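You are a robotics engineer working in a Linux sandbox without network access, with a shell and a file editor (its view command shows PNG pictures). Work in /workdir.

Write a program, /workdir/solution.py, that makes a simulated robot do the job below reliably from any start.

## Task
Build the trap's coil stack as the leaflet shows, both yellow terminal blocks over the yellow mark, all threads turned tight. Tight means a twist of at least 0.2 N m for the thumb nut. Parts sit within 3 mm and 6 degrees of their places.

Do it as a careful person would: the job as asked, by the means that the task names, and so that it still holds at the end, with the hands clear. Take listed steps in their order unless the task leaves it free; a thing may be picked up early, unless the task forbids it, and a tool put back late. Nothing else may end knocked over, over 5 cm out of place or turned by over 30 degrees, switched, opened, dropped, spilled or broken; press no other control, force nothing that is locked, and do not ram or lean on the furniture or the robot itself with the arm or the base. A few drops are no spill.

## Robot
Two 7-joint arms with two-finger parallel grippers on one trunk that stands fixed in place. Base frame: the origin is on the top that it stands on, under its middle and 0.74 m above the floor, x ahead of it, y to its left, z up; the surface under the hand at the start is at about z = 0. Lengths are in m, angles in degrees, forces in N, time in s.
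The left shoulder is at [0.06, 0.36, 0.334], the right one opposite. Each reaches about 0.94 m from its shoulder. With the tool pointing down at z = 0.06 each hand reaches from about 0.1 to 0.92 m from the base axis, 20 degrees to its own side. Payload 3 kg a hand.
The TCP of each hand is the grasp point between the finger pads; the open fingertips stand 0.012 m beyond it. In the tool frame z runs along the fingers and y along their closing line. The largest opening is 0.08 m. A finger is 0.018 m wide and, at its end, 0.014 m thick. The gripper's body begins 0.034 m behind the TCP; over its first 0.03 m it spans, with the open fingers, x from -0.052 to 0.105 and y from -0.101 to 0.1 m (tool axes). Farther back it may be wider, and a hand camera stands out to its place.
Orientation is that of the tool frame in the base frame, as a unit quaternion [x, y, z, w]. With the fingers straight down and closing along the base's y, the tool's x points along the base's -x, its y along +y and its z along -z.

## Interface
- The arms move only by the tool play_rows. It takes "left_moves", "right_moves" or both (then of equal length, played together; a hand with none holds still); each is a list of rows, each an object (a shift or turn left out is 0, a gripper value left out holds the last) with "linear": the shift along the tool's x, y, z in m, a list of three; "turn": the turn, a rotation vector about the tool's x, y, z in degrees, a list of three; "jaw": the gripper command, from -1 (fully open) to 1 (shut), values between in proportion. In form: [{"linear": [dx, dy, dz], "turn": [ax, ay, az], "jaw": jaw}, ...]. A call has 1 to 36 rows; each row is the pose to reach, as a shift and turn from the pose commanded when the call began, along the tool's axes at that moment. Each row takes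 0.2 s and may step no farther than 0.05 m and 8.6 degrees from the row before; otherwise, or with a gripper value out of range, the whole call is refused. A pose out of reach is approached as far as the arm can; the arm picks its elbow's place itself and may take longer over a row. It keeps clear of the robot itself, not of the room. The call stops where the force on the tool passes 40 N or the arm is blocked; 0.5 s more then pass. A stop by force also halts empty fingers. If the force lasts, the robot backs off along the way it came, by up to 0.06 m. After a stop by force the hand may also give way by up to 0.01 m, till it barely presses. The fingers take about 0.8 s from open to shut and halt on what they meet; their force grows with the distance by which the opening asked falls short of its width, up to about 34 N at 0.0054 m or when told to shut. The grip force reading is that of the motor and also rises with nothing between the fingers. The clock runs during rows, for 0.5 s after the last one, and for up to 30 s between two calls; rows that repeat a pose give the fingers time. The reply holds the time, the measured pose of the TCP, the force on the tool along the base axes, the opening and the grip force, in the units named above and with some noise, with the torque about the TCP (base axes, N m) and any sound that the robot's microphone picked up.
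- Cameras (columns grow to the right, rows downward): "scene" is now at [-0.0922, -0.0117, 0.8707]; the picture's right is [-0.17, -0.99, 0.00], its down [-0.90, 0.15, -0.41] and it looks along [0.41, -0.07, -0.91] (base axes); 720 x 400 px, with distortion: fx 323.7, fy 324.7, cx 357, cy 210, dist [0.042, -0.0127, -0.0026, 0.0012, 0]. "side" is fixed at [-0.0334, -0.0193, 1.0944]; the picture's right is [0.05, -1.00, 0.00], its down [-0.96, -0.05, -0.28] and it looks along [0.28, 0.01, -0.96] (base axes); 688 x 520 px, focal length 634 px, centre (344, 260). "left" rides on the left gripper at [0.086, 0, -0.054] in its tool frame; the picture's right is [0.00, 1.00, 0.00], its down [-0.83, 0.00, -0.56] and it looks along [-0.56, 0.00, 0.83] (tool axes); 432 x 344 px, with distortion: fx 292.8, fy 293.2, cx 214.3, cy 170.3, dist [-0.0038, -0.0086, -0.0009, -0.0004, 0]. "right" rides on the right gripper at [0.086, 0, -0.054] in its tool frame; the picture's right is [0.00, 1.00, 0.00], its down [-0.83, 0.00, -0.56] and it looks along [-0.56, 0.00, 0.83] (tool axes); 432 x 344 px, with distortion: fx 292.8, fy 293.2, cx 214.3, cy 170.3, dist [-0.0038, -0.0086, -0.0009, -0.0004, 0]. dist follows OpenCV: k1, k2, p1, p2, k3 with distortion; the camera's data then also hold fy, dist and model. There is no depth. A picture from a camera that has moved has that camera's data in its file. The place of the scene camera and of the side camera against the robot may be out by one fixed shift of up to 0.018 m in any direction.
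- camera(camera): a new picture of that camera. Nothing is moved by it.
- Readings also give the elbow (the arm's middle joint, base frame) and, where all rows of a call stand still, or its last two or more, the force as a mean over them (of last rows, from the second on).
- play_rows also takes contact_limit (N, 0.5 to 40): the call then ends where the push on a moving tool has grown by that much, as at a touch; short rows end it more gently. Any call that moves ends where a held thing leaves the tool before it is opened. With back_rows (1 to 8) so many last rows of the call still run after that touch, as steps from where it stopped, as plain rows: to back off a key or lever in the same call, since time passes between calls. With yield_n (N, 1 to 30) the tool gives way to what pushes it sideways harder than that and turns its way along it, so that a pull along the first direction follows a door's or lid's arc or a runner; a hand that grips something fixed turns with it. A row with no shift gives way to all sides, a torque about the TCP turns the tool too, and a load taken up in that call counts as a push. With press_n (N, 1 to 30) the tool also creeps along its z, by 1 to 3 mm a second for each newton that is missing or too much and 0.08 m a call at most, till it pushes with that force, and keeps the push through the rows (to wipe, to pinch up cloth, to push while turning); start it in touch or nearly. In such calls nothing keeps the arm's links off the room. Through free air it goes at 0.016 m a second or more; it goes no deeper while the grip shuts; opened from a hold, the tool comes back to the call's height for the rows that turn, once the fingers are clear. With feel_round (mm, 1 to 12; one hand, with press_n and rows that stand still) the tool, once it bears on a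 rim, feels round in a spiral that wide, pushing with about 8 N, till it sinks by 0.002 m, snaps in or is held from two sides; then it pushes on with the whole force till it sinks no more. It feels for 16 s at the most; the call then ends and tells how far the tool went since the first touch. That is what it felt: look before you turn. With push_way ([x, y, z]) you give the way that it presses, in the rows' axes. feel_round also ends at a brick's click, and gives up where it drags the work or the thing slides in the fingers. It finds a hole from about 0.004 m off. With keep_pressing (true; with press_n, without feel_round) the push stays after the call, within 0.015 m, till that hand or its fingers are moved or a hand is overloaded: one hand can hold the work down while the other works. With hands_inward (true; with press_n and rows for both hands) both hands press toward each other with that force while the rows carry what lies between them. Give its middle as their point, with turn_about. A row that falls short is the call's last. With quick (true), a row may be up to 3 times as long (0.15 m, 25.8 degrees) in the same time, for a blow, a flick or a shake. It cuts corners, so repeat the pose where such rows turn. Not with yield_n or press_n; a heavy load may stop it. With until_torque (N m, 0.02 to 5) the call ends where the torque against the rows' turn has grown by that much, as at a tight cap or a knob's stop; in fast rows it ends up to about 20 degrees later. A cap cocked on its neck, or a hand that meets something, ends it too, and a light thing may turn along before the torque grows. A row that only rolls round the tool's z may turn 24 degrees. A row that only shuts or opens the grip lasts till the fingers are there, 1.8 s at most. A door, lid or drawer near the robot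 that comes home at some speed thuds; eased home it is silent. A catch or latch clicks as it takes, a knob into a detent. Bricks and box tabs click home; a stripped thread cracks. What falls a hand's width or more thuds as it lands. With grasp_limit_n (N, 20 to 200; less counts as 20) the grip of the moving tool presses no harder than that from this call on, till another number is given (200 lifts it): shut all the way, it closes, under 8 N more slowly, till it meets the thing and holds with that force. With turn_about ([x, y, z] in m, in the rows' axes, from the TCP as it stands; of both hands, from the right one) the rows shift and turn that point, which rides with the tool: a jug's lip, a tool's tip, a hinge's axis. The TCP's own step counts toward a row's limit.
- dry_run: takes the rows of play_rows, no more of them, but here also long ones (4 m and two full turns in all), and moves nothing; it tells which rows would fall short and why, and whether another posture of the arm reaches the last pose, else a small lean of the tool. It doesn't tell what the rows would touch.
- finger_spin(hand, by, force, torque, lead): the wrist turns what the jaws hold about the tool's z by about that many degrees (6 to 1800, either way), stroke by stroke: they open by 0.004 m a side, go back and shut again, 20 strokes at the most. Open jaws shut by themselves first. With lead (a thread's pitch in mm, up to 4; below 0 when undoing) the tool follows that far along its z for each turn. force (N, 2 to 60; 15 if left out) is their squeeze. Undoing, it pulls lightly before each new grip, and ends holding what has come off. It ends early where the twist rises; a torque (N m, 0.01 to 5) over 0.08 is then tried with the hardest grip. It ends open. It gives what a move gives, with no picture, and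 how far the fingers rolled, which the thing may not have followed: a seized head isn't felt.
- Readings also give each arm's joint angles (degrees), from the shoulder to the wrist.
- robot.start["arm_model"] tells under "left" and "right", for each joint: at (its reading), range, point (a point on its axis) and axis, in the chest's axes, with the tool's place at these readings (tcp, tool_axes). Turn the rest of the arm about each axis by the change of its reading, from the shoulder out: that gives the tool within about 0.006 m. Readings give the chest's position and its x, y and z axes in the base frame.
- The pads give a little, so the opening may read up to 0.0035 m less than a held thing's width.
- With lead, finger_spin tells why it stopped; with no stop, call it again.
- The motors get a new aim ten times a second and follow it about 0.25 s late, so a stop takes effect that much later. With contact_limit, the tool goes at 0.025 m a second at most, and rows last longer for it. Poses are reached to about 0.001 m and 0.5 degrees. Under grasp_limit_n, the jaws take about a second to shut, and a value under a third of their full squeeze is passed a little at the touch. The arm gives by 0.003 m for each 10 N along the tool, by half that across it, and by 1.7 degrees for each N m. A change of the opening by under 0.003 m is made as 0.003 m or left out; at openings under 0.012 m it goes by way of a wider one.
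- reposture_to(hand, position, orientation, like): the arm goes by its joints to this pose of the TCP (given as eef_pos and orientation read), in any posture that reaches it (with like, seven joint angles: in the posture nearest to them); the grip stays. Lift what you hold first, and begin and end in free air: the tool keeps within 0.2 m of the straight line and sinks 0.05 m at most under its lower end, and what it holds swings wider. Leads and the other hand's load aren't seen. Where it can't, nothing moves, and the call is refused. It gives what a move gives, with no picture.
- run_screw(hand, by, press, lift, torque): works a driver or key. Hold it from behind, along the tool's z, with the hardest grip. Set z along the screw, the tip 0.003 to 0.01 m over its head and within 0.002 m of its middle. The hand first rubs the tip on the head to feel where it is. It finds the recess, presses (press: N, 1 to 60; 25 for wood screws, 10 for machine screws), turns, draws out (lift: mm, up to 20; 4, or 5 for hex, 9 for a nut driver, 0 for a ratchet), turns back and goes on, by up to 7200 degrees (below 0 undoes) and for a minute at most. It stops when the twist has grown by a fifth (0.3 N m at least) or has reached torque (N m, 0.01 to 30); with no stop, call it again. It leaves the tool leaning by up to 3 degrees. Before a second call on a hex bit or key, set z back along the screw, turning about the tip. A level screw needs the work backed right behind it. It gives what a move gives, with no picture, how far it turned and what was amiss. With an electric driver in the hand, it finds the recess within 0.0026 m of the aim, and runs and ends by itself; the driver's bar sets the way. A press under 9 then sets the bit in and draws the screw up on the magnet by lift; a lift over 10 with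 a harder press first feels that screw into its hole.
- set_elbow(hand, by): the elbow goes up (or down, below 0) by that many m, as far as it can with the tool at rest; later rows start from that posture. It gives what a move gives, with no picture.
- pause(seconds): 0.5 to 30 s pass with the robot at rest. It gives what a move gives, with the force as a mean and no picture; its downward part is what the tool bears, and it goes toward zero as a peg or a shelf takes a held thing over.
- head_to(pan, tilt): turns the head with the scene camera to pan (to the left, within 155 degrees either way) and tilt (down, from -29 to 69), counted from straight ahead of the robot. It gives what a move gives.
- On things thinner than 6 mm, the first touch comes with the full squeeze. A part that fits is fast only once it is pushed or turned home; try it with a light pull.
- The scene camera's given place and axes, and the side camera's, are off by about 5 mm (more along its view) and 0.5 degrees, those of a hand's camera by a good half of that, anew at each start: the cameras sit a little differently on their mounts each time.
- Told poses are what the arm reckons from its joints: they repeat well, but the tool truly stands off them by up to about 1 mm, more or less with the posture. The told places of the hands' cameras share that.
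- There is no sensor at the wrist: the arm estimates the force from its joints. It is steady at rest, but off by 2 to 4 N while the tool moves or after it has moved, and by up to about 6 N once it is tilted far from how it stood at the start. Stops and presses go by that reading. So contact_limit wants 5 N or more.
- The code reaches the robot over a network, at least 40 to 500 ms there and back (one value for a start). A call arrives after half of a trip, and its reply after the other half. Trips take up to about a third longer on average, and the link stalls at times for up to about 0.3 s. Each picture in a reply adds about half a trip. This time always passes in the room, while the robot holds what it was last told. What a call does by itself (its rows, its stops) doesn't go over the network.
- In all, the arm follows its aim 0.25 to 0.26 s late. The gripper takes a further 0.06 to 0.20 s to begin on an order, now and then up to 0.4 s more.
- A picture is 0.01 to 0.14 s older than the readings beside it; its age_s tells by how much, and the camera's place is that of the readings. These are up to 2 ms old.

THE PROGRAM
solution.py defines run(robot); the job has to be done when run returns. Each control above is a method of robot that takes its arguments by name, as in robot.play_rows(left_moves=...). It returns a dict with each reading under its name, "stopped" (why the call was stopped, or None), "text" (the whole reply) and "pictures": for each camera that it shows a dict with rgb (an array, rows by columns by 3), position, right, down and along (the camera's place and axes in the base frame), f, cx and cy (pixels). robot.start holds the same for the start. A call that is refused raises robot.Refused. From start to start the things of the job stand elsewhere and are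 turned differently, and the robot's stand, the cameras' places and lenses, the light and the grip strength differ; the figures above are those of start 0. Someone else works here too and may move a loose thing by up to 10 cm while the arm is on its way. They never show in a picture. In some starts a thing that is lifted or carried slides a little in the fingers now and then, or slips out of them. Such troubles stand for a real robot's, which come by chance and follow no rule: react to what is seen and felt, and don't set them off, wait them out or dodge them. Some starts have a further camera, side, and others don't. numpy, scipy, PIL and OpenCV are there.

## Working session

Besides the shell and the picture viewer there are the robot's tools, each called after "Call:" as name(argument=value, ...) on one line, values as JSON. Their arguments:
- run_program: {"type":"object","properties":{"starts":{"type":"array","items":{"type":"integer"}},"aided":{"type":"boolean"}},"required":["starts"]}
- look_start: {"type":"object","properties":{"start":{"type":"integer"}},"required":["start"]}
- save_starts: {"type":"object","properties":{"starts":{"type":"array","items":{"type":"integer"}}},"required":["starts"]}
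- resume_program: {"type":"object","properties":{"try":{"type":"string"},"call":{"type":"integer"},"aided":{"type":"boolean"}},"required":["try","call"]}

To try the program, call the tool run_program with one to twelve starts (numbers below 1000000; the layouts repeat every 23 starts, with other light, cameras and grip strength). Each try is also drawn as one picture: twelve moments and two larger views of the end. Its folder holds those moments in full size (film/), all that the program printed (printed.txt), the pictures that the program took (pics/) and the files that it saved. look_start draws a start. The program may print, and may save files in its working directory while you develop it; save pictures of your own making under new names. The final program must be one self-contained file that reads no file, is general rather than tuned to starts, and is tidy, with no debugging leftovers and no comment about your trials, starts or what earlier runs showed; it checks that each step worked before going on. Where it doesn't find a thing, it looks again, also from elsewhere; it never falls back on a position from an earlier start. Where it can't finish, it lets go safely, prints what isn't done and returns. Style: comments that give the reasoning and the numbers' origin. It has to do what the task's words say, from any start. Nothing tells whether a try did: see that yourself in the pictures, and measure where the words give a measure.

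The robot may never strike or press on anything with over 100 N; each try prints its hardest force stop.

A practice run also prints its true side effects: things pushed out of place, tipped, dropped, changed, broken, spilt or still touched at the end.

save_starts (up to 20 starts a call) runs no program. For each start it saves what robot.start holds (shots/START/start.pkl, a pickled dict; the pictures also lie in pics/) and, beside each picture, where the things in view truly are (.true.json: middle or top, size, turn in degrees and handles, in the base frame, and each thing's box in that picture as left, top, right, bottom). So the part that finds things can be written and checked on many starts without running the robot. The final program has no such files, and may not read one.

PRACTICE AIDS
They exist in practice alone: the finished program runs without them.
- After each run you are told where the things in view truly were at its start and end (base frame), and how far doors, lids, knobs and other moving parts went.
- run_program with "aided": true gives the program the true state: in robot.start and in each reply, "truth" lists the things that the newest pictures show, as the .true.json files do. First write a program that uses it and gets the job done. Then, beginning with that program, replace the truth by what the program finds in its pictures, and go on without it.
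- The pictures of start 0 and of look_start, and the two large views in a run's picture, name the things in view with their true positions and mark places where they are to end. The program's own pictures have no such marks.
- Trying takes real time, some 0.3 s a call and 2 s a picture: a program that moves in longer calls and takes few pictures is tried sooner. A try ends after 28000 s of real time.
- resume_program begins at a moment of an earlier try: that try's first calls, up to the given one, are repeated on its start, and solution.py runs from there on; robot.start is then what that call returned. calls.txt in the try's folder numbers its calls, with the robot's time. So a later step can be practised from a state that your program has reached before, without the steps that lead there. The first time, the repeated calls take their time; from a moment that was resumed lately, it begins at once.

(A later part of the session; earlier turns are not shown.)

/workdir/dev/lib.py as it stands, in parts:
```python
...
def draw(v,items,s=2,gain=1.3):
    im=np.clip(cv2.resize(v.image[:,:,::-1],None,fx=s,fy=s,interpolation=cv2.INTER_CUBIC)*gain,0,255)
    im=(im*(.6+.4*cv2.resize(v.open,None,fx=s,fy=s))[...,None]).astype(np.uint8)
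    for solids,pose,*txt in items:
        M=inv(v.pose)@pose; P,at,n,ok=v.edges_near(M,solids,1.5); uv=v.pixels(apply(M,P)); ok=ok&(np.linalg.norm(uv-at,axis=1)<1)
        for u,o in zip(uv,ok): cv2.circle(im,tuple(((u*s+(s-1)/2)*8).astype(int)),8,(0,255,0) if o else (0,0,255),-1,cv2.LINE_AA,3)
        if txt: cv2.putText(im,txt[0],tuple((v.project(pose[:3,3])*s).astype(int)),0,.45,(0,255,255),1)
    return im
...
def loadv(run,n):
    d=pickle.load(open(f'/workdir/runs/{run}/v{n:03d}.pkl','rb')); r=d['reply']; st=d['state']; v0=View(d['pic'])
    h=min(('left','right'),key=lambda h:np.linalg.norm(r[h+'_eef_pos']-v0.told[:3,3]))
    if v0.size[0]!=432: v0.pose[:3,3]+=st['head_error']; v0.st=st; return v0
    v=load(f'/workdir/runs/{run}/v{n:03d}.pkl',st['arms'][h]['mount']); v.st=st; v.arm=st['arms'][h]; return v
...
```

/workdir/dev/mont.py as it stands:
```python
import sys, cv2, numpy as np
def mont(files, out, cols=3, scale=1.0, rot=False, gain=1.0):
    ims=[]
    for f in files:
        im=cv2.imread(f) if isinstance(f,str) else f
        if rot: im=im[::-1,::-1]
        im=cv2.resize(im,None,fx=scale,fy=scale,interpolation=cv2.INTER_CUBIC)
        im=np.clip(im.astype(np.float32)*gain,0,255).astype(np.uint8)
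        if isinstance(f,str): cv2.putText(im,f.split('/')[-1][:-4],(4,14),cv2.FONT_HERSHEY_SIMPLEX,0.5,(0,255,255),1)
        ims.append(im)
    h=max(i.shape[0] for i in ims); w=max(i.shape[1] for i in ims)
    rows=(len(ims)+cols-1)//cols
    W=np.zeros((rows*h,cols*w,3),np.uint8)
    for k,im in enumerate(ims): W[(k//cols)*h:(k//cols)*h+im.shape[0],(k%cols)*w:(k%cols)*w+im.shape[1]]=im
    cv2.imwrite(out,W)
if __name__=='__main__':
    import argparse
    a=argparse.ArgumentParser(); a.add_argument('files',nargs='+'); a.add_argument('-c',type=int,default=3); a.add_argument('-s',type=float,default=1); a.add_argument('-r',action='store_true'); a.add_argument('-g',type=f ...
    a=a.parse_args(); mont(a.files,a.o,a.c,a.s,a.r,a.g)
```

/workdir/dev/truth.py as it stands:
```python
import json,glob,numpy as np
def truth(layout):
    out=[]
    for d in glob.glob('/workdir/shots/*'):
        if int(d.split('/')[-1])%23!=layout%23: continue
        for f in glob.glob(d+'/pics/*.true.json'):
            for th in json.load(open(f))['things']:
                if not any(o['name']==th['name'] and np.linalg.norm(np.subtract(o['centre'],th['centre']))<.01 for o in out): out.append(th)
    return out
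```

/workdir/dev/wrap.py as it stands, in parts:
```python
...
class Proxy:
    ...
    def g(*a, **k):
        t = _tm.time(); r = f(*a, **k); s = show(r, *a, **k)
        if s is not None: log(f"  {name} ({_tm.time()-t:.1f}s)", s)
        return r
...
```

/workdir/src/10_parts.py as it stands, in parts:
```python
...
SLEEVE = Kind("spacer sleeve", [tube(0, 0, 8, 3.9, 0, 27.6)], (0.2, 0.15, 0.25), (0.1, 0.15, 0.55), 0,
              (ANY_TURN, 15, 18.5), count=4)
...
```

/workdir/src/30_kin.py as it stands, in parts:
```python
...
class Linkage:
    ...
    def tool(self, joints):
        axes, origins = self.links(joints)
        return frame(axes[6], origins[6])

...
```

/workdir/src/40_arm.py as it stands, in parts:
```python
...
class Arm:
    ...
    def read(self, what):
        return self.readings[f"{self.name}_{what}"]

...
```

```bash
cd /workdir; f=runs/020_start128/log.txt; n=$(grep -n "did not go on" $f | head -1 | cut -d: -f1); sed -n "$((n-26)),$((n+175))p" $f | cut -c1-210 | sed 's/dq=0.[0-9] //; s/{.contact_limit.: \([0-9]*\)}/cl\1/'
```

```text
[ 241.1|   370] #106 play_r l  p=[386.2  -2.9  77.1] F=[0.5, 0.8, 1.8] gap=30.0/0.1   
[ 243.1|   372] #107 play_r l  p=[386.1  -2.5 159.1] F=[0.8, -0.3, -0.5] gap=30.0/0.2   
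[ 243.1|   373] #108 camera left
[ 243.1|   373]   refine check_base [-0.39  0.7   1.43 -0.    0.   -0.01] share 0.71
[ 243.1|   373]   refine sits [-0.02  0.07  0.45 -0.02  0.03  0.  ] share 0.91
[ 243.1|   375]   choose_pick (1.4s) left spacer sleeve at [243.44   6.39] tilt 0 cost 2.05
[ 243.1|   375]   route (0.0s) 3 postures
[ 247.6|   378] #109 repost l  p=[243.8   6.7 180.1] F=[3.1, -1.6, 1.4] gap=30.0/0.2 dq=1.8 q=[  16.  -15.   50.  155.   19.   36. -101.]  
[ 249.5|   380] #110 repost l  p=[243.7   6.5 100.5] F=[1.6, -2.2, 1.2] gap=30.0/0.0 dq=1.1 q=[ 13.   7.  47. 156. -14.  20. -77.]  
[ 249.5|   382] #111 camera left
[ 249.5|   383]   note (1.9s) sleeve 241.9,5.7,-0 m0.44
[ 253.0|   386] #112 play_r l  p=[241.1   5.1  65.8] F=[0.4, -0.9, 0.6] gap=30.0/0.0   
[ 256.1|   390] #113 play_r l cl7 p=[241.7   5.7  30.6] F=[1.6, -1.4, -0.7] gap=30.0/0.0   
[ 257.5|   391] #114 play_r l {'grasp_limit_n': 200} p=[241.9   5.7  30.9] F=[2.0, -1.6, 0.2] gap=14.0/43.7   
[ 259.0|   395] #115 play_r l  p=[242.1   5.5 100.8] F=[-0.6, -1.5, -1.4] gap=14.0/44.3   
[ 259.0|   395]   choose_entry (0.2s) cost 2.07 turn 90 drop 0.006
[ 259.0|   395]   route (0.0s) 3 postures
[ 261.4|   399] #116 repost l  p=[242.1   5.2 181.2] F=[0.6, -0.6, -0.7] gap=14.0/44.4 dq=3.6 q=[  14.  -15.   52.  155.   21.   36. -102.]  
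[ 263.0|   402] #117 repost l  p=[314.2  -1.9 158.6] F=[-0.8, 0.9, 0.9] gap=14.0/44.0 dq=6.6 q=[ 14.   0.  41. 148.  -0.  32. -95.]  
[ 263.0|   404] #118 camera left
[ 263.0|   404]   grip spacer sleeve [-8.96 -0.64  4.77  0.35  7.1   0.02] share~0.68
[ 263.0|   404]   refine check_base [ 0.83 -0.17  0.66  0.   -0.    0.02] share 0.78
[ 265.6|   407] #119 play_r l  p=[321.8   0.9 147.4] F=[-0.3, -1.4, -0.3] gap=14.0/43.6   
[ 267.6|   411] #120 play_r l cl7 p=[322.    1.  136.8] F=[1.1, 0.7, 0.4] gap=14.0/44.1   row 4: TOUCH
[ 269.0|   413] #121 play_r l cl12 p=[322.1   1.  136.3] F=[-0.2, -1.1, -0.1] gap=14.0/44.3   row 2: TOUCH
[ 270.5|   415] #122 play_r l cl12 p=[322.5   0.7 136.3] F=[0.7, -1.3, 1.8] gap=14.0/44.0   row 2: TOUCH
[ 270.5|   415] PRINT The spacer sleeve did not go on; aiming anew.
[ 271.9|   418] #123 play_r l  p=[321.9   1.2 162.3] F=[1.4, 0.3, -1.1] gap=14.0/44.4   
[ 271.9|   421] #124 camera left
[ 271.9|   421]   grip spacer sleeve [ 0.07  0.19  0.55  0.05 -1.99 -0.21] share~0.61
[ 271.9|   421]   refine check_base [ 1.38 -0.27  0.29 -0.   -0.   -0.09] share 0.85
[ 273.9|   423] #125 play_r l  p=[321.    0.5 147.7] F=[0.7, -0.1, 0.4] gap=14.0/43.7   
[ 275.8|   426] #126 play_r l cl7 p=[321.4   0.7 139.2] F=[-1.0, -0.4, 2.1] gap=14.0/43.8   row 4: TOUCH
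[ 277.2|   429] #127 play_r l cl7 p=[321.4   0.7 139.2] F=[-0.7, -1.1, 2.0] gap=14.0/44.2   row 1: TOUCH
[ 283.5|   440] #128 play_r l {'press_n': 8, 'feel_round': 4, 'push_way': [0.09123860418105216, -0.009160687301730263, 0.9957869244548521]} p=[316.6  -1.7 126.4] F=[0.2, -1.1, 1.3] gap=14.0/44.6   row 3: it san
[ 285.0|   443] #129 play_r l cl12 p=[316.1  -1.8 126.1] F=[-1.7, -2.1, 0.8] gap=14.0/43.9   row 2: TOUCH
[ 286.5|   446] #130 play_r l cl12 p=[315.8  -2.  125. ] F=[-4.5, -1.4, 0.0] gap=14.0/44.0   row 3: TOUCH
[ 288.1|   449] #131 play_r l cl12 p=[315.1  -2.5 122.2] F=[-4.8, -2.1, -1.4] gap=14.0/44.0   row 3: TOUCH
[ 289.8|   452] #132 play_r l cl12 p=[315.1  -2.9 119.7] F=[-4.0, -0.9, 1.3] gap=14.0/43.8   row 3: TOUCH
[ 291.5|   455] #133 play_r l cl12 p=[314.7  -3.1 115. ] F=[-6.0, -1.3, -0.3] gap=14.0/43.8   row 3: TOUCH
[ 291.5|   455] PRINT The spacer sleeve did not go on; aiming anew.
[ 292.9|   457] #134 play_r l  p=[316.7  -1.2 163.7] F=[1.2, -0.9, -0.7] gap=14.0/44.4   
[ 292.9|   459] #135 camera left
[ 292.9|   459]   grip spacer sleeve [ 1.08  0.17  0.55 -0.11  2.63 -0.08] share~0.69
[ 292.9|   459]   refine check_base [ 1.47 -0.19  0.36 -0.   -0.   -0.09] share 0.84
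[ 295.2|   461] #136 play_r l  p=[322.8   1.6 149.4] F=[-0.5, -1.3, 0.6] gap=14.0/44.1   
[ 297.0|   465] #137 play_r l cl7 p=[323.5   1.6 138.8] F=[0.2, -0.8, 4.6] gap=14.0/44.0   
[ 298.4|   467] #138 play_r l cl12 p=[323.4   1.4 138.2] F=[0.3, -0.1, 0.3] gap=14.0/43.9   row 2: TOUCH
[ 299.9|   469] #139 play_r l cl12 p=[322.6   1.5 137.3] F=[0.7, 0.1, 0.6] gap=14.0/44.1   row 2: TOUCH
[ 301.3|   471] #140 play_r l cl12 p=[323.    1.3 137.2] F=[0.1, 0.9, 1.1] gap=14.0/44.0   row 2: TOUCH
[ 301.3|   471] PRINT The spacer sleeve did not go on; aiming anew.
[ 302.7|   474] #141 play_r l  p=[322.7   1.5 163.4] F=[1.2, -1.1, -2.0] gap=14.0/43.2   
[ 302.7|   474] PRINT Trying again: the spacer sleeve does not go on.
[ 302.7|   475]   choose_pick (1.1s) left spacer sleeve at [440. 160.] tilt 0 cost 1.57
[ 305.5|   480] #142 repost l  p=[452.1 166.9 105.1] F=[0.0, -1.6, 1.7] gap=14.0/44.0 q=[  -6.   10.   30.  146.    2.   29. -128.]  
[ 306.9|   482] #143 play_r l  p=[448.  163.5  70.1] F=[0.3, -1.3, 1.7] gap=14.0/43.5   
[ 310.2|   488] #144 play_r l cl7 p=[447.5 164.4  33.9] F=[-1.2, -0.3, 0.7] gap=14.0/43.3   
[ 311.6|   490] #145 play_r l  p=[447.5 164.4  32.8] F=[-1.0, -0.1, 1.4] gap=30.0/0.0   
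[ 313.3|   492] #146 play_r l  p=[451.3 165.7 105.2] F=[1.0, -0.7, -1.2] gap=30.0/0.0   
[ 313.3|   493]   choose_pick (1.2s) left spacer sleeve at [440. 160.] tilt 0 cost 1.55
[ 316.0|   495] #147 repost l  p=[440.1 160.1 101. ] F=[-0.3, 0.1, 0.4] gap=30.0/0.1 dq=1.6 q=[   0.    9.   25.  151.  -10.   22. -115.]  
[ 316.0|   496] #148 camera left
[ 316.0|   497]   note (0.3s) sleeve 438.6,160.3,-0 m0.53
[ 318.8|   499] #149 play_r l  p=[438.6 159.8  65.4] F=[2.3, -1.4, 1.5] gap=30.0/0.0   
[ 322.1|   503] #150 play_r l cl7 p=[438.9 160.5  30.8] F=[-0.1, -1.3, 1.3] gap=30.0/0.1   
[ 323.7|   505] #151 play_r l {'grasp_limit_n': 200} p=[438.8 160.5  30.8] F=[-0.1, -1.5, 1.4] gap=14.0/44.7   
[ 325.3|   508] #152 play_r l  p=[437.8 160.7  99.6] F=[0.8, -1.2, 1.5] gap=14.0/43.8   
[ 325.3|   508]   choose_entry (0.2s) cost 2.07 turn 30 drop 0.006
[ 327.4|   511] #153 repost l  p=[368.   48.2 138.9] F=[1.2, 0.5, 0.4] gap=0.0/32.8 dq=14.6 q=[  18.    0.   37.  148.   -0.   32. -155.]  stopped: the held thing left the tool heard: thud
[ 327.4|   511] PRINT Trying again: the spacer sleeve slipped out of the fingers.
[ 329.2|   513] #154 play_r l  p=[369.4  49.9 137.6] F=[0.5, -0.6, 1.1] gap=30.0/0.0   
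[ 330.3|   514] #155 play_r l  p=[369.1  49.7 157.3] F=[0.8, -2.0, -0.1] gap=30.0/0.1   
[ 332.5|   516] #156 repost l  p=[401.   29.3 187. ] F=[-0.2, 0.4, -0.4] gap=30.0/0.0 dq=16.1 q=[  25.    1.   19.  142.   -1.   37. -166.]  
[ 332.5|   518] #157 camera left
[ 332.5|   522]   note (4.2s) sleeve 262.2,60.6,-0 m0.27
[ 332.5|   524]   choose_pick (1.9s) right spacer sleeve at [262.15  60.62] tilt 0 cost 2.64
[ 342.4|   532] #158 repost l  p=[294.4 359.9 628.8] F=[0.3, -1.1, 0.1] gap=30.0/0.0 q=[  0. -47.   0. 114.   0. 113.   0.]  
[ 344.9|   535] #159 repost r  p=[436.7 -94.5 384.6] F=[2.2, -1.6, 0.1] gap=30.5/0.2 dq=1.5 q=[ 44. -17. -11. 129.   6.  69.  50.]  
[ 347.4|   538] #160 repost r  p=[261.9  60.4  99.8] F=[-0.4, -1.9, 0.8] gap=30.5/0.0 dq=1.7 q=[ 87.  13. -21. 144.  12.  24. 101.]  
[ 347.4|   539] #161 camera right
[ 347.4|   541]   note (2.1s) sleeve(s90 z-0) 255.0,62.0,160 m0.56
[ 347.4|   541] PRINT Trying again: the spacer sleeve is not where it was.
[ 351.7|   544] #162 play_r r  p=[261.5  60.2 157.8] F=[0.7, -0.9, -0.2] gap=30.5/0.1   
[ 354.2|   546] #163 repost r  p=[223.6  60.4 187.8] F=[0.3, -1.4, 0.9] gap=30.5/0.0 q=[ 65.  -3.   4. 146.   0.  37.  69.]  
[ 354.2|   548] #164 camera right
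[ 354.2|   550]   note (2.7s) sleeve(s90 z-0) 258.2,60.5,157 m0.29
[ 354.2|   553]   choose_pick (2.6s) right spacer sleeve at [270.91  55.22] tilt 45 cost 5.48
[ 363.2|   559] #165 repost r  p=[225.9  73.8  82.2] F=[-1.0, -0.7, 0.9] gap=30.5/0.1 q=[ 67.  23.  15. 132. -61.  60. -27.]  
[ 363.2|   560] #166 camera right
[ 363.2|   562]   note (1.8s) sleeve(s90 z0) 254.9,62.3,160 m0.63
[ 367.8|   565] #167 play_r r  p=[233.9  70.1  49.5] F=[-0.7, -0.2, 0.6] gap=30.5/0.1   
[ 371.0|   567] #168 play_r r cl7 p=[246.7  65.3  16.7] F=[-0.3, -1.6, 2.0] gap=30.5/0.0   
[ 372.4|   569] #169 play_r r {'grasp_limit_n': 200} p=[246.7  65.4  16.9] F=[-0.4, -1.7, 2.0] gap=14.0/44.2   
[ 374.1|   571] #170 play_r r  p=[221.8  73.6  81.9] F=[-0.8, -1.3, 1.2] gap=14.0/43.9   
[ 374.1|   571]   choose_entry (0.2s) cost 2.03 turn 0 drop 0.006
[ 374.1|   571]   route (0.0s) 3 postures
[ 375.9|   573] #171 repost r  p=[222.   73.3 162. ] F=[-0.5, -1.4, 2.1] gap=14.0/44.2 q=[ 65.  11.  19. 136. -55.  62. -37.]  
[ 381.2|   581] #172 repost r  p=[313.5   6.  150.5] F=[0.6, -1.3, 1.3] gap=14.0/43.8 q=[  28.   28.   37.  116.  -31.   88. -187.]  
[ 381.2|   582] #173 camera right
[ 381.2|   582]   grip spacer sleeve [-0.12 -0.11  0.92  0.03  0.52 -0.04] share~0.91
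[ 381.2|   582]   refine check_base [-0.12 -0.39  0.97 -0.   -0.   -0.04] share 0.85
[ 383.3|   584] #174 play_r r  p=[313.4   7.3 136.3] F=[0.7, -0.9, 1.2] gap=14.0/44.3   
[ 385.1|   587] #175 play_r r cl7 p=[313.8   7.  124.6] F=[-0.4, -1.0, 0.6] gap=14.0/43.6   
[ 389.4|   593] #176 play_r r cl12 p=[313.8   6.8  69.9] F=[2.1, -2.1, 0.8] gap=14.0/43.8   
[ 390.9|   594] #177 play_r r  p=[313.8   6.9  70. ] F=[1.7, -1.4, 1.0] gap=30.0/0.1   
[ 392.6|   595] #178 play_r r  p=[313.2   6.7 151.7] F=[0.1, -2.2, 1.1] gap=30.0/0.0   
[ 392.6|   597] #179 camera right
[ 392.6|   597]   refine check_base [-0.17 -0.29  0.81 -0.   -0.   -0.02] share 0.84
[ 392.6|   597]   refine sits [ 0.02 -0.42  0.02  0.02 -0.1  -0.  ] share 0.80
[ 392.6|   599]   choose_pick (2.1s) left spacer sleeve at [175.87 480.19] tilt 45 cost 5.49
[ 400.9|   604] #180 repost r  p=[ 294.8 -359.8  628.8] F=[0.0, -0.9, 0.1] gap=30.0/0.0 q=[  0. -47.   0. 114.   0. 113.   0.]  
[ 403.6|   606] #181 repost l  p=[196.  500.8  98.3] F=[2.5, -1.0, -0.2] gap=30.0/0.0 q=[-22.   1. -24. 162.  -0.  62.  -1.]  
[ 403.6|   608] #182 camera left
[ 403.6|   609]   note (0.3s) sleeve 175.9,481.1,0 m0.38
[ 406.6|   611] #183 play_r l  p=[187.1 492.5  65.9] F=[0.9, 0.4, 0.7] gap=30.0/0.0   
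[ 409.9|   613] #184 play_r l cl7 p=[177.6 483.   33.6] F=[0.2, -0.4, -0.4] gap=30.0/0.1   
[ 411.4|   615] #185 play_r l {'grasp_limit_n': 200} p=[177.8 483.1  33.7] F=[0.3, -0.4, 0.0] gap=14.5/44.6   
[ 413.0|   616] #186 play_r l  p=[195.8 501.5  98.6] F=[-0.3, 0.8, -0.5] gap=14.5/44.2   
[ 413.0|   616]   choose_entry (0.2s) cost 1.80 turn -45 drop 0.006
[ 413.0|   616]   route (0.0s) 3 postures
[ 414.9|   619] #187 repost l  p=[196.  502.2 178.8] F=[0.8, -0.9, -0.7] gap=14.5/44.2 q=[-23. -16. -24. 161.  -6.  79.   5.]  
[ 417.2|   622] #188 repost l  p=[434.5 335.6 196.5] F=[0.1, 0.7, 1.4] gap=14.5/43.5 dq=4.3 q=[ 12.  10.   0. 128. -16.  88.  -2.]  
[ 419.6|   625] #189 repost l  p=[313.2 -99.3 161.1] F=[-1.1, 0.1, 1.1] gap=14.5/44.4 q=[ 47.  36.  25.  96. -27.  96.  -9.]  
[ 419.6|   626] #190 camera left
[ 419.6|   626]   grip spacer sleeve [-0.04  0.29  0.45 -0.12  0.11 -0.54] share~0.69
[ 419.6|   626]   refine check_base [ 0.42  0.53  0.35 -0.    0.   -0.15] share 0.84
[ 421.5|   628] #191 play_r l  p=[313.5 -99.1 146.7] F=[-0.6, 0.9, 0.6] gap=14.5/44.4   
[ 423.4|   630] #192 play_r l cl7 p=[313.5 -99.4 135.4] F=[0.1, 0.1, 1.6] gap=14.5/43.8   
[ 427.9|   635] #193 play_r l cl12 p=[313.4 -99.5  80. ] F=[-0.1, 0.1, 1.6] gap=14.5/44.0   
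[ 429.6|   637] #194 play_r l  p=[313.4 -99.5  80.1] F=[-0.2, 0.1, 1.7] gap=30.5/0.0   
[ 431.4|   638] #195 play_r l  p=[313.5 -98.7 161.8] F=[0.6, -0.4, 2.0] gap=30.5/0.1   
[ 431.4|   640] #196 camera left
[ 431.4|   640]   refine check_base [ 0.37  0.51  0.38 -0.    0.   -0.15] share 0.85
[ 431.4|   640]   refine sits [-0.1  -0.41  0.85  0.09 -0.04 -0.  ] share 0.70
[ 431.4|   640]   choose_pick (0.1s) right blue coil at [ 474.78 -361.3 ] tilt 0 cost 1.31
[ 433.9|   642] #197 play_r r  p=[ 294.6 -359.9  628.9] F=[-0.5, -1.3, 0.3] gap=80.0/0.0   
[ 436.2|   644] #198 repost l  p=[447.  142.2 456. ] F=[0.7, -0.3, -0.1] gap=30.5/0.0 dq=1.2 q=[ 23.  -5.  12. 105. -13. 105.  -5.]  
[ 438.8|   646] #199 repost l  p=[293.8 360.2 629. ] F=[1.2, -0.2, -0.2] gap=30.5/0.1 q=[  0. -47.   0. 114.   0. 113.   0.]  
[ 442.2|   649] #200 repost r  p=[ 474.2 -361.    88.4] F=[0.7, -2.1, 0.8] gap=80.0/0.0 dq=2.3 q=[-45.  12.  40. 152. -23.  20. -80.]  
[ 442.2|   651] #201 camera right
[ 442.2|   652]   note (1.2s) blue 477.1,-361.6,-175 m0.49; clamp 511.4,-202.6,81 m0.26; nut 344.5,-337.8,-0 m0.44
[ 445.9|   654] #202 play_r r  p=[ 477.5 -361.7   53.4] F=[-0.5, -2.2, -0.4] gap=80.0/0.1   
[ 449.0|   657] #203 play_r r cl7 p=[ 477.1 -361.7   18.4] F=[0.2, -2.6, 0.0] gap=80.0/0.0   
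[ 451.1|   660] #204 play_r r {'grasp_limit_n': 200} p=[ 477.  -361.8   18.5] F=[0.9, -2.4, 0.2] gap=73.7/44.5   
[ 452.7|   663] #205 play_r r  p=[ 476.2 -361.8   88.3] F=[-0.8, -2.3, -3.0] gap=73.7/44.2   
[ 452.7|   663]   choose_entry (0.0s) cost 1.28 turn 0 drop 0.0
[ 452.7|   663]   route (0.0s) 3 postures
[ 454.9|   666] #206 repost r  p=[ 445.3 -340.5  193.2] F=[0.0, -1.9, -2.5] gap=73.7/43.6 dq=1.8 q=[-18. -19.  25. 165.  -8.  22. -94.]  
[ 457.2|   670] #207 repost r  p=[349.5 -49.8 146.1] F=[0.2, -2.3, -4.1] gap=73.7/44.2 dq=3.4 q=[   5.   -1.   42.  152.    1.   29. -134.]  
[ 457.2|   671] #208 camera right
[ 457.2|   671]   grip blue coil [-0.54 -0.25 -0.49 -0.3  -0.25 -0.04] share~0.71
[ 457.2|   671]   refine check_base [-0.38 -0.37 -0.29 -0.   -0.   -0.2 ] share 0.94
[ 459.3|   673] #209 play_r r  p=[349.6 -50.5 130.2] F=[0.2, -1.4, -3.8] gap=73.7/44.1   
[ 461.1|   676] #210 play_r r cl7 p=[350.5 -49.9 119.1] F=[-0.6, -0.9, -3.0] gap=73.7/44.2   
[ 464.2|   681] #211 play_r r cl12 p=[350.1 -49.4  87.4] F=[0.8, -1.8, -0.3] gap=73.7/43.9   
[ 466.0|   687] #212 play_r r  p=[350.  -49.6  87.5] F=[0.0, -1.9, -0.3] gap=80.0/0.0   
[ 467.7|   689] #213 play_r r  p=[349.5 -50.4 145.7] F=[-0.6, -1.7, 1.3] gap=80.0/0.0   
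[ 467.7|   690] #214 camera right
[ 467.7|   690]   refine check_base [-0.1  -0.43 -0.23  0.   -0.   -0.09] share 0.68
[ 467.7|   690]   refine sits [-0.42  0.17  0.19  0.1  -0.1  -0.01] share 0.80
[ 467.7|   692]   choose_pick (1.7s) left clamp plate at [ 131.88 -145.38] tilt 0 cost 1.51
[ 471.9|   694] #215 play_r l  p=[294.3 359.9 629. ] F=[0.6, -0.2, -0.6] gap=55.5/0.0   
[ 476.2|   697] #216 repost r  p=[ 294.3 -360.5  628.6] F=[1.1, -1.2, -0.4] gap=80.0/0.1 q=[  0. -47.   0. 114.   0. 113.   0.]  
[ 478.5|   700] #217 repost l  p=[469.3 100.5 367.3] F=[0.5, -2.0, 1.9] gap=55.5/0.0 q=[ 16.  -9.  23. 123. -20.  73.  -5.]  
[ 481.0|   702] #218 repost l  p=[ 131.7 -145.8   88.3] F=[-2.0, -0.9, 0.3] gap=55.5/0.1 q=[ 33.  28.  46. 133. -39.  33.  -9.]  
[ 481.0|   703] #219 camera left
[ 481.0|   703]   note (0.4s) clamp 132.2,-146.2,166 m0.48; nut 210.2,-326.5,-0 m0.33
[ 484.1|   706] #220 play_r l  p=[ 132.4 -146.2   53.4] F=[0.6, -2.7, 1.4] gap=55.5/0.1   
[ 487.3|   708] #221 play_r l cl7 p=[ 132.  -146.3   18.1] F=[1.3, -1.3, 1.1] gap=55.5/0.0   
[ 489.4|   711] #222 play_r l {'grasp_limit_n': 200} p=[ 132.2 -146.3   18.4] F=[1.1, -0.6, 1.2] gap=39.8/44.1   
[ 491.1|   714] #223 play_r l  p=[ 132.4 -145.4   88.4] F=[-0.1, -1.7, -0.9] gap=39.8/44.4   
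[ 491.1|   714]   choose_entry (0.0s) cost 1.88 turn 0 drop 0.0
[ 491.1|   714]   route (0.0s) 4 postures
[ 492.8|   717] #224 repost l  p=[ 132.5 -145.7  168.7] F=[1.1, -1.0, -1.2] gap=39.8/44.1 q=[ 22.  17.  59. 134. -23.  40. -21.]  
[ 495.5|   721] #225 repost l  p=[349.5 -48.8 226.6] F=[1.0, -2.5, -1.4] gap=39.8/44.0 dq=7.8 q=[ 45.   1.  10. 135.  -0.  45.  40.]  
[ 496.9|   723] #226 repost l  p=[349.2 -49.7 146.9] F=[0.2, -0.7, -0.7] gap=39.8/44.4 q=[ 45.  10.  10. 137.  -3.  33.  42.]  
[ 496.9|   725] #227 camera left
[ 496.9|   725]   grip clamp plate [-0.06  1.   -0.69  0.07  0.62 -2.01] share~0.60
[ 496.9|   725]   refine check_base [-0.18  0.25  0.6  -0.   -0.    0.03] share 0.88
[ 499.0|   727] #228 play_r l  p=[349.3 -50.6 131.3] F=[0.7, -0.3, -0.9] gap=39.8/44.1   
[ 500.9|   730] #229 play_r l cl7 p=[349.5 -50.3 119.1] F=[1.3, -0.7, -1.6] gap=39.8/43.5   
[ 502.7|   733] #230 play_r l cl12 p=[349.7 -50.3 109.3] F=[-0.5, -0.8, 1.7] gap=39.8/43.9   
[ 504.1|   742] #231 play_r l  p=[349.7 -50.2 108.4] F=[-0.5, 0.1, 1.2] gap=54.8/0.0   
[ 505.5|   748] #232 play_r l  p=[349.3 -50.1 146.8] F=[0.5, 0.4, 0.6] gap=54.8/0.2   
[ 505.5|   749] #233 camera left
[ 505.5|   749]   refine check_base [-0.22  0.24  0.72 -0.   -0.    0.06] share 0.78
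[ 505.5|   749]   refine sits [ 0.1   0.31 -0.23 -0.59  0.07  0.11] share 0.67
[ 505.5|   752]   choose_pick (2.8s) left thumb nut at [ 344.47 -337.75] tilt 0 cost 1.16
[ 510.4|   755] #234 play_r l  p=[349.5 -50.1 146.4] F=[0.5, 0.5, 0.6] gap=39.8/0.1   
[ 513.5|   757] #235 repost l  p=[ 344.4 -338.1   85.5] F=[0.6, -1.1, 0.6] gap=39.8/0.1 dq=1.0 q=[ 58.  56.  14.  71. -14.  55.  59.]  
[ 513.5|   759] #236 camera left
[ 513.5|   759]   note (0.1s) nut 345.9,-337.9,0 m0.75
[ 516.3|   760] #237 play_r l  p=[ 345.9 -338.3   50.5] F=[2.1, -0.5, 2.0] gap=39.8/0.0   
[ 519.5|   763] #238 play_r l cl7 p=[ 345.6 -338.1   16.2] F=[0.9, -0.9, 1.8] gap=39.8/0.0   
[ 521.0|   764] #239 play_r l {'grasp_limit_n': 200} p=[ 345.6 -338.1   16.4] F=[1.1, -1.0, 1.9] gap=24.5/43.6   
[ 522.7|   766] #240 play_r l  p=[ 345.9 -337.3   85.3] F=[0.7, -0.3, -0.6] gap=24.5/43.7   
[ 522.7|   766]   choose_entry (0.2s) cost 2.33 turn 60 drop 0.0
[ 525.6|   770] #241 repost l  p=[385.2 -96.5 144.5] F=[0.8, -2.2, 0.2] gap=24.5/43.9 q=[ 39.  19.  15. 125.  -8.  37.  15.]  
[ 525.6|   771] #242 camera left
[ 525.6|   771]   grip thumb nut [-0.06  0.69 -0.33 -0.03  0.16 -0.  ] share~0.72
[ 525.6|   771]   refine check_base [ 0.41  0.58  0.63 -0.   -0.    0.09] share 0.49
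[ 527.7|   773] #243 play_r l  p=[384.8 -97.1 128.8] F=[0.5, -0.3, 0.2] gap=24.5/43.7   
```

```bash
cd /workdir/dev; cat lib.py | head -60; cat > t_g128.py <<'EOF'
exec(open('lib.py').read())
ims=[]
for n in (118,124,135,173):
    v=loadv('020_start128',n); ims.append(cv2.resize(v['pic']['rgb'][130:344,90:340],None,fx=2,fy=2,interpolation=cv2.INTER_CUBIC))
cv2.imwrite('/tmp/g.png',np.vstack([np.hstack(ims[:2]),np.hstack(ims[2:])])[...,::-1])
EOF
python t_g128.py; f=../runs/020_start128/log.txt; grep -n "PRINT\|REFUSED\|DRY\|force on" $f | tail -22 | cut -c1-230
```

```text
import glob,pickle,sys,time,json,os
sys.path.insert(0,'/workdir/dev')
for f in sorted(glob.glob('/workdir/src/*.py')): exec(compile(open(f).read(),f,'exec'))
from mont import mont
from truth import truth
np.set_printoptions(precision=3,suppress=True,linewidth=170)
def load(f,mount=np.eye(4)):
    d=pickle.load(open(f,'rb')); v=View(d['pic'],mount); r=d['reply']; v.reply=r; v.name=f
    h=min(('left','right'),key=lambda h:np.linalg.norm(r[h+'_eef_pos']-v.told[:3,3])); v.hand=h
    v.tool=frame(Rotation.from_quat(r[h+'_orientation']).as_matrix(),r[h+'_eef_pos']); v.gap=r[h+'_finger_gap']
    for s in (1,-1):
        v.cover(apply(v.tool,np.array([(x,s*(v.gap/2+y),z) for x in(-.0105,.0105) for y,z in((0,.012),(.014,.012),(0,-.034),(.028,-.034))])))
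    return v
def draw(v,items,s=2,gain=1.3):
    im=np.clip(cv2.resize(v.image[:,:,::-1],None,fx=s,fy=s,interpolation=cv2.INTER_CUBIC)*gain,0,255)
    im=(im*(.6+.4*cv2.resize(v.open,None,fx=s,fy=s))[...,None]).astype(np.uint8)
    for solids,pose,*txt in items:
        M=inv(v.pose)@pose; P,at,n,ok=v.edges_near(M,solids,1.5); uv=v.pixels(apply(M,P)); ok=ok&(np.linalg.norm(uv-at,axis=1)<1)
        for u,o in zip(uv,ok): cv2.circle(im,tuple(((u*s+(s-1)/2)*8).astype(int)),8,(0,255,0) if o else (0,0,255),-1,cv2.LINE_AA,3)
        if txt: cv2.putText(im,txt[0],tuple((v.project(pose[:3,3])*s).astype(int)),0,.45,(0,255,255),1)
    return im
KN={k.name:k for k in KINDS}
def loadv(run,n):
    d=pickle.load(open(f'/workdir/runs/{run}/v{n:03d}.pkl','rb')); r=d['reply']; st=d['state']; v0=View(d['pic'])
    h=min(('left','right'),key=lambda h:np.linalg.norm(r[h+'_eef_pos']-v0.told[:3,3]))
    if v0.size[0]!=432: v0.pose[:3,3]+=st['head_error']; v0.st=st; return v0
    v=load(f'/workdir/runs/{run}/v{n:03d}.pkl',st['arms'][h]['mount']); v.st=st; v.arm=st['arms'][h]; return v
def revive(v):
    "A Job in the state that a logged picture was taken in"
    class R:
        class Refused(Exception): pass
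        start=None
    r=R(); lay=pickle.load(open('/workdir/shots/0/start.pkl','rb')); r.start=lay
    j=Job(r); st=v.st; j.arms[0].readings.update(getattr(v,'reply',{}))
    j.base,j.leaflet,j.head_error=st['base'],st['leaflet'],st['head_error']
    j.dropped=KN.get(st.get('dropped'))
    j.built=[Thing(KN[k],p) for k,p in st['built']]; j.loose=[]
    for k,p,m in st['loose']:
        t=Thing(KN[k],p); t.merit=m; j.loose.append(t)
    for a in j.arms:
        s=st['arms'][a.name]; a.mount,a.base,a.aim,a.opening=s['mount'],s['base'],s['aim'],s['opening']
        a.held=s['held'] and Thing(KN[s['held'][0]],s['held'][1])
        if st['active']==a.name: j.active=a
    return j
455:[1114.7|  1627] REFUSED reposture_to it found no way there; nothing moved [ 29.  63.  63.  89. -64.  69. -63.] -> [ 28.  83.  78.  84. -82.  79. -84.]
457:[1116.7|  1628] REFUSED reposture_to it found no way there; nothing moved [ 29.  72.  70.  86. -72.  73. -74.] -> [ 28.  83.  78.  84. -82.  79. -84.]
460:[1119.1|  1630] REFUSED reposture_to it found no way there; nothing moved [ 29.  92.  78.  67. -47.  70. -94.] -> [ 28.  83.  78.  84. -82.  79. -84.]
462:[1121.0|  1632] REFUSED reposture_to it found no way there; nothing moved [ 29.  85.  75.  75. -61.  72. -90.] -> [ 28.  83.  78.  84. -82.  79. -84.]
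464:[1122.9|  1634] REFUSED reposture_to it found no way there; nothing moved [ 29.  81.  74.  80. -68.  73. -88.] -> [ 28.  83.  78.  84. -82.  79. -84.]
467:[1125.0|  1635] REFUSED reposture_to it found no way there; nothing moved [  15.   75.   87.   90.  -69.   89. -100.] -> [ 28.  83.  78.  84. -82.  79. -84.]
470:[1127.2|  1637] REFUSED reposture_to it found no way there; nothing moved [ 28.  72.  73.  73. -86.  68. -83.] -> [ 28.  83.  78.  84. -82.  79. -84.]
471:[1127.2|  1637] PRINT Trying again: no way was found for the left arm.
473:[1127.2|  1641] REFUSED reposture_to it found no way there; nothing moved [ 28.  72.  73.  73. -86.  68. -83.] -> [ 32.  72.  67.  85. -69.  70. -71.]
476:[1131.9|  1643] REFUSED reposture_to it found no way there; nothing moved [ 28.  63.  74.  79. -57.  54. -74.] -> [ 32.  72.  67.  85. -69.  70. -71.]
479:[1134.0|  1645] REFUSED reposture_to it found no way there; nothing moved [ 24.  67.  75.  82. -57.  66. -62.] -> [ 32.  72.  67.  85. -69.  70. -71.]
482:[1136.1|  1646] REFUSED reposture_to it found no way there; nothing moved [ 17.  65.  74.  76. -62.  83. -78.] -> [ 32.  72.  67.  85. -69.  70. -71.]
483:[1136.1|  1646] PRINT Trying again: no way was found for the left arm.
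491:[1150.8|  1663] REFUSED reposture_to it found no way there; nothing moved [ 24.  63.  56.  79. -56.  59. -16.] -> [ 31.  76.  70.  83. -73.  73. -56.]
493:[1153.1|  1665] REFUSED reposture_to it found no way there; nothing moved [ 29.  68.  60.  81. -61.  64. -37.] -> [ 31.  76.  70.  83. -73.  73. -56.]
496:[1155.2|  1667] REFUSED reposture_to it found no way there; nothing moved [ 31.  66.  59.  81. -56.  72. -48.] -> [ 31.  76.  70.  83. -73.  73. -56.]
499:[1158.0|  1669] REFUSED reposture_to it found no way there; nothing moved [ 16.  65.  67.  82. -66.  62. -57.] -> [ 31.  76.  70.  83. -73.  73. -56.]
502:[1161.1|  1673] REFUSED reposture_to it found no way there; nothing moved [  6.  70.  84. 104. -64.  73. -47.] -> [ 31.  76.  70.  83. -73.  73. -56.]
504:[1163.2|  1675] REFUSED reposture_to it found no way there; nothing moved [ 19.  70.  74.  94. -65.  70. -52.] -> [ 31.  76.  70.  83. -73.  73. -56.]
505:[1163.2|  1675] PRINT Trying again: no way was found for the left arm.
562:[1401.2|  2023] PRINT The stack is built and its four nuts are tight.
563:[1401.2|  2023] PRINT end t=1401 real=2023Traceback (most recent call last):
  File "/workdir/dev/t_g128.py", line 4, in <module>
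    v=loadv('020_start128',n); ims.append(cv2.resize(v['pic']['rgb'][130:344,90:340],None,fx=2,fy=2,interpolation=cv2.INTER_CUBIC))
                                                     ~^^^^^^^
TypeError: 'View' object is not subscriptable
```

View /tmp/g.png

```text
The path /tmp/g.png does not exist. Please provide a valid path.
```

```bash
cd /workdir/dev; cat > t_g128.py <<'EOF'
exec(open('lib.py').read())
ims=[]
for n,m in ((118,124),(124,135),(135,135),(173,173)):
    v=loadv('020_start128',n); w=loadv('020_start128',m)
    held=w.arm['held'][1]
    im=draw(v,[(SLEEVE.solids,v.tool@held)],3,1.2); ims.append(im[130*3:344*3,110*3:320*3])
cv2.imwrite('/tmp/g.png',np.vstack([np.hstack(ims[:2]),np.hstack(ims[2:])]))
EOF
python t_g128.py; f=../runs/020_start128/log.txt; sed -n 425,456p $f | cut -c1-200;  sed -n 505,520p $f | cut -c1-200; grep -n "40\.\|passed\|limit" $f | grep -v contact_limit | grep -v grasp_limit | grep -i "force\|stopped" | cut -c1-250
```

```text
[1089.4|  1601] #300 camera left
[1089.4|  1601]   refine check_base [ 1.47 -0.28  0.38 -0.    0.    0.05] share 0.51
[1089.4|  1601]   refine sits [-0.71  0.04  0.55  0.11  0.11  0.  ] share 0.89
[1089.4|  1603]   choose_pick (1.9s) left thumb nut at [ 210.24 -326.55] tilt 0 cost 5.57
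[1089.4|  1603]   route (0.0s) 3 postures
[1093.8|  1606] #301 repost l  p=[385.1  -2.8 223.1] F=[0.5, -0.4, 0.1] gap=41.0/0.0 dq=0.4 q=[  2.  -2.  46. 138.   3.  43. -81.]  
[1093.8|  1606] REFUSED reposture_to it found no way there; nothing moved [  3.  -2.  45. 138.   3.  43. -82.] -> [ 32.  72.  67.  85. -69.  70. -41.]
[1096.6|  1608] #302 repost l  p=[ 279.9 -195.9  178.3] F=[-1.0, -0.4, 2.5] gap=41.0/0.1 dq=1.0 q=[ 17.  35.  56. 111. -33.  56. -61.]  
[1096.6|  1609] REFUSED reposture_to it found no way there; nothing moved [ 18.  35.  55. 111. -32.  56. -62.] -> [ 32.  72.  67.  85. -69.  70. -41.]
[1098.7|  1610] #303 repost l  p=[ 237.1 -271.2  144.9] F=[0.2, -1.1, 1.4] gap=41.0/0.0 dq=1.8 q=[ 25.  54.  61.  98. -51.  63. -52.]  
[1098.7|  1611] REFUSED reposture_to it found no way there; nothing moved [ 26.  52.  59.  98. -49.  62. -52.] -> [ 32.  72.  67.  85. -69.  70. -41.]
[1100.6|  1612] #304 repost l  p=[ 220.8 -301.9  119.1] F=[0.7, -0.6, 2.9] gap=41.0/0.1 dq=2.7 q=[ 29.  62.  63.  91. -59.  66. -47.]  
[1100.6|  1612] REFUSED reposture_to it found no way there; nothing moved [ 30.  60.  61.  91. -56.  64. -48.] -> [ 32.  72.  67.  85. -69.  70. -41.]
[1100.6|  1612]   route (0.0s) 3 postures
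[1102.7|  1614] #305 repost l  p=[ 210.3 -355.8  299.3] F=[1.6, -1.7, 1.1] gap=41.0/0.0 dq=3.4 q=[ 24.  58.  79.  90. -70.  67. -48.]  
[1102.7|  1615] REFUSED reposture_to it found no way there; nothing moved [ 25.  55.  77.  90. -67.  64. -48.] -> [ 32.  72.  67.  85. -69.  70. -41.]
[1102.7|  1615]   route (0.0s) 3 postures
[1104.8|  1616] #306 repost l  p=[ 380.3 -310.8  252.4] F=[1.4, -2.2, 1.5] gap=41.0/0.1 dq=0.7 q=[ 15.  50.  65.  97. -82.  49. -38.]  
[1104.8|  1617] REFUSED reposture_to it found no way there; nothing moved [ 15.  49.  64.  97. -82.  48. -37.] -> [ 32.  72.  67.  85. -69.  70. -41.]
[1106.7|  1618] #307 repost l  p=[ 306.  -331.2  172.2] F=[1.4, 0.0, 2.1] gap=41.0/0.0 dq=3.5 q=[ 23.  61.  66.  91. -75.  59. -39.]  
[1106.7|  1618] REFUSED reposture_to it found no way there; nothing moved [ 25.  58.  62.  91. -72.  56. -40.] -> [ 32.  72.  67.  85. -69.  70. -41.]
[1106.7|  1618]   route (0.0s) 3 postures
[1108.9|  1620] #308 repost l  p=[ 309.7 -279.7  100.3] F=[1.2, -0.5, 1.5] gap=41.0/0.0 dq=2.1 q=[ 30.  54.  50.  93. -60.  58. -35.]  
[1108.9|  1620] REFUSED reposture_to it found no way there; nothing moved [ 31.  53.  48.  94. -58.  56. -36.] -> [ 32.  72.  67.  85. -69.  70. -41.]
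[1108.9|  1620] PRINT Trying again: no way was found for the left arm.
[1108.9|  1622]   choose_pick (1.7s) left thumb nut at [ 210.24 -326.55] tilt 0 cost 6.02
[1108.9|  1622]   route (0.0s) 3 postures
[1112.5|  1624] #309 repost l  p=[ 310.9 -279.1  180.3] F=[0.6, -1.3, 0.1] gap=41.0/0.0 dq=0.7 q=[ 28.  46.  53.  94. -52.  62. -39.]  
[1112.5|  1625] REFUSED reposture_to it found no way there; nothing moved [ 29.  46.  52.  94. -52.  62. -40.] -> [ 28.  83.  78.  84. -82.  79. -84.]
[1114.7|  1626] #310 repost l  p=[ 243.3 -306.7  122.8] F=[1.3, -1.1, 1.7] gap=41.0/0.2 dq=2.3 q=[ 28.  65.  65.  89. -67.  71. -62.]  
[1114.7|  1627] REFUSED reposture_to it found no way there; nothing moved [ 29.  63.  63.  89. -64.  69. -63.] -> [ 28.  83.  78.  84. -82.  79. -84.]
[1116.7|  1628] #311 repost l  p=[ 221.  -317.7  102.8] F=[0.4, 0.0, 2.4] gap=41.0/0.1 dq=1.0 q=[ 29.  73.  71.  86. -73.  74. -74.]  
[1163.2|  1675] PRINT Trying again: no way was found for the left arm.
[1163.2|  1675]   route (0.0s) 3 postures
[1166.6|  1677] #329 repost l  p=[ 245.1 -270.8  107.5] F=[-0.5, 1.1, 1.2] gap=41.0/0.2 dq=1.5 q=[ 39.  56.  44.  81. -25.  75.   7.]  
[1169.3|  1679] #330 repost l  p=[ 255.3 -333.   265.6] F=[0.2, 0.7, 0.4] gap=41.0/0.1 dq=0.3 q=[59. 42. 14. 68. 14. 80. 67.]  
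[1170.6|  1681] #331 repost l  p=[ 256.1 -332.8  185.9] F=[-0.5, -0.1, 1.6] gap=41.0/0.0 dq=0.5 q=[59. 46. 14. 72. 14. 72. 64.]  
[1170.6|  1682] #332 camera left
[1170.6|  1683]   note (1.1s) nut 211.6,-332.1,0 m0.41
[1170.6|  1686]   choose_pick (0.7s) left thumb nut at [ 211.58 -332.14] tilt -15 cost 2.50
[1170.6|  1686]   route (0.0s) 3 postures
[1179.4|  1692] #333 repost l  p=[ 389.4 -309.4   73.7] F=[-0.3, -0.8, 0.5] gap=41.0/0.0 dq=1.7 q=[ 47.  56.  19.  76.   1.  49. -51.]  
[1181.0|  1693] #334 repost l  p=[ 220.5 -327.4   86.7] F=[1.4, -1.4, 0.7] gap=41.0/0.1 dq=0.3 q=[ 43.  52.  37.  92. -21.  43. -67.]  
[1181.0|  1694] #335 camera left
[1181.0|  1695]   note (0.8s) nut 210.9,-333.2,0 m0.49
[1184.7|  1698] #336 play_r l  p=[ 216.  -330.2   51.9] F=[1.8, 0.0, 2.6] gap=41.0/0.0   
[1188.1|  1700] #337 play_r l {'contact_limit': 7} p=[ 212.1 -332.7   18.2] F=[1.2, -0.7, 1.7] gap=41.0/0.1   
[1189.5|  1701] #338 play_r l {'grasp_limit_n': 200} p=[ 212.1 -332.7   18.2] F=[1.1, -0.6, 1.6] gap=24.8/43.8   
64:[ 120.4|   188] #46 play_r r  p=[349.7 -50.   53.4] F=[0.6, -1.1, 0.0] gap=45.7/0.0   row 1: the force on the tool passed its limit at 40 N (the readings are from after the stop)
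354:[ 596.8|   855] #246 finger l {'by': 1800, 'force': 15, 'torque': 0.3, 'lead': 1.0} p=[386.  -96.6 115.7] F=[1.3, 1.1, 2.2] gap=37.7/0.0  1140.0 
389:[ 850.5|  1243] #272 finger l {'by': 1800, 'force': 15, 'torque': 0.3, 'lead': 1.0} p=[313.7  -3.4 112.7] F=[-0.1, -0.5, 2.3] gap=37.7/0.1  940.0 
416:[ 981.2|  1422] #291 finger l {'by': 1800, 'force': 15, 'torque': 0.3, 'lead': 1.0} p=[386.   -2.6 115.5] F=[0.0, -0.8, 1.3] gap=37.7/0.1  1040.0 
```

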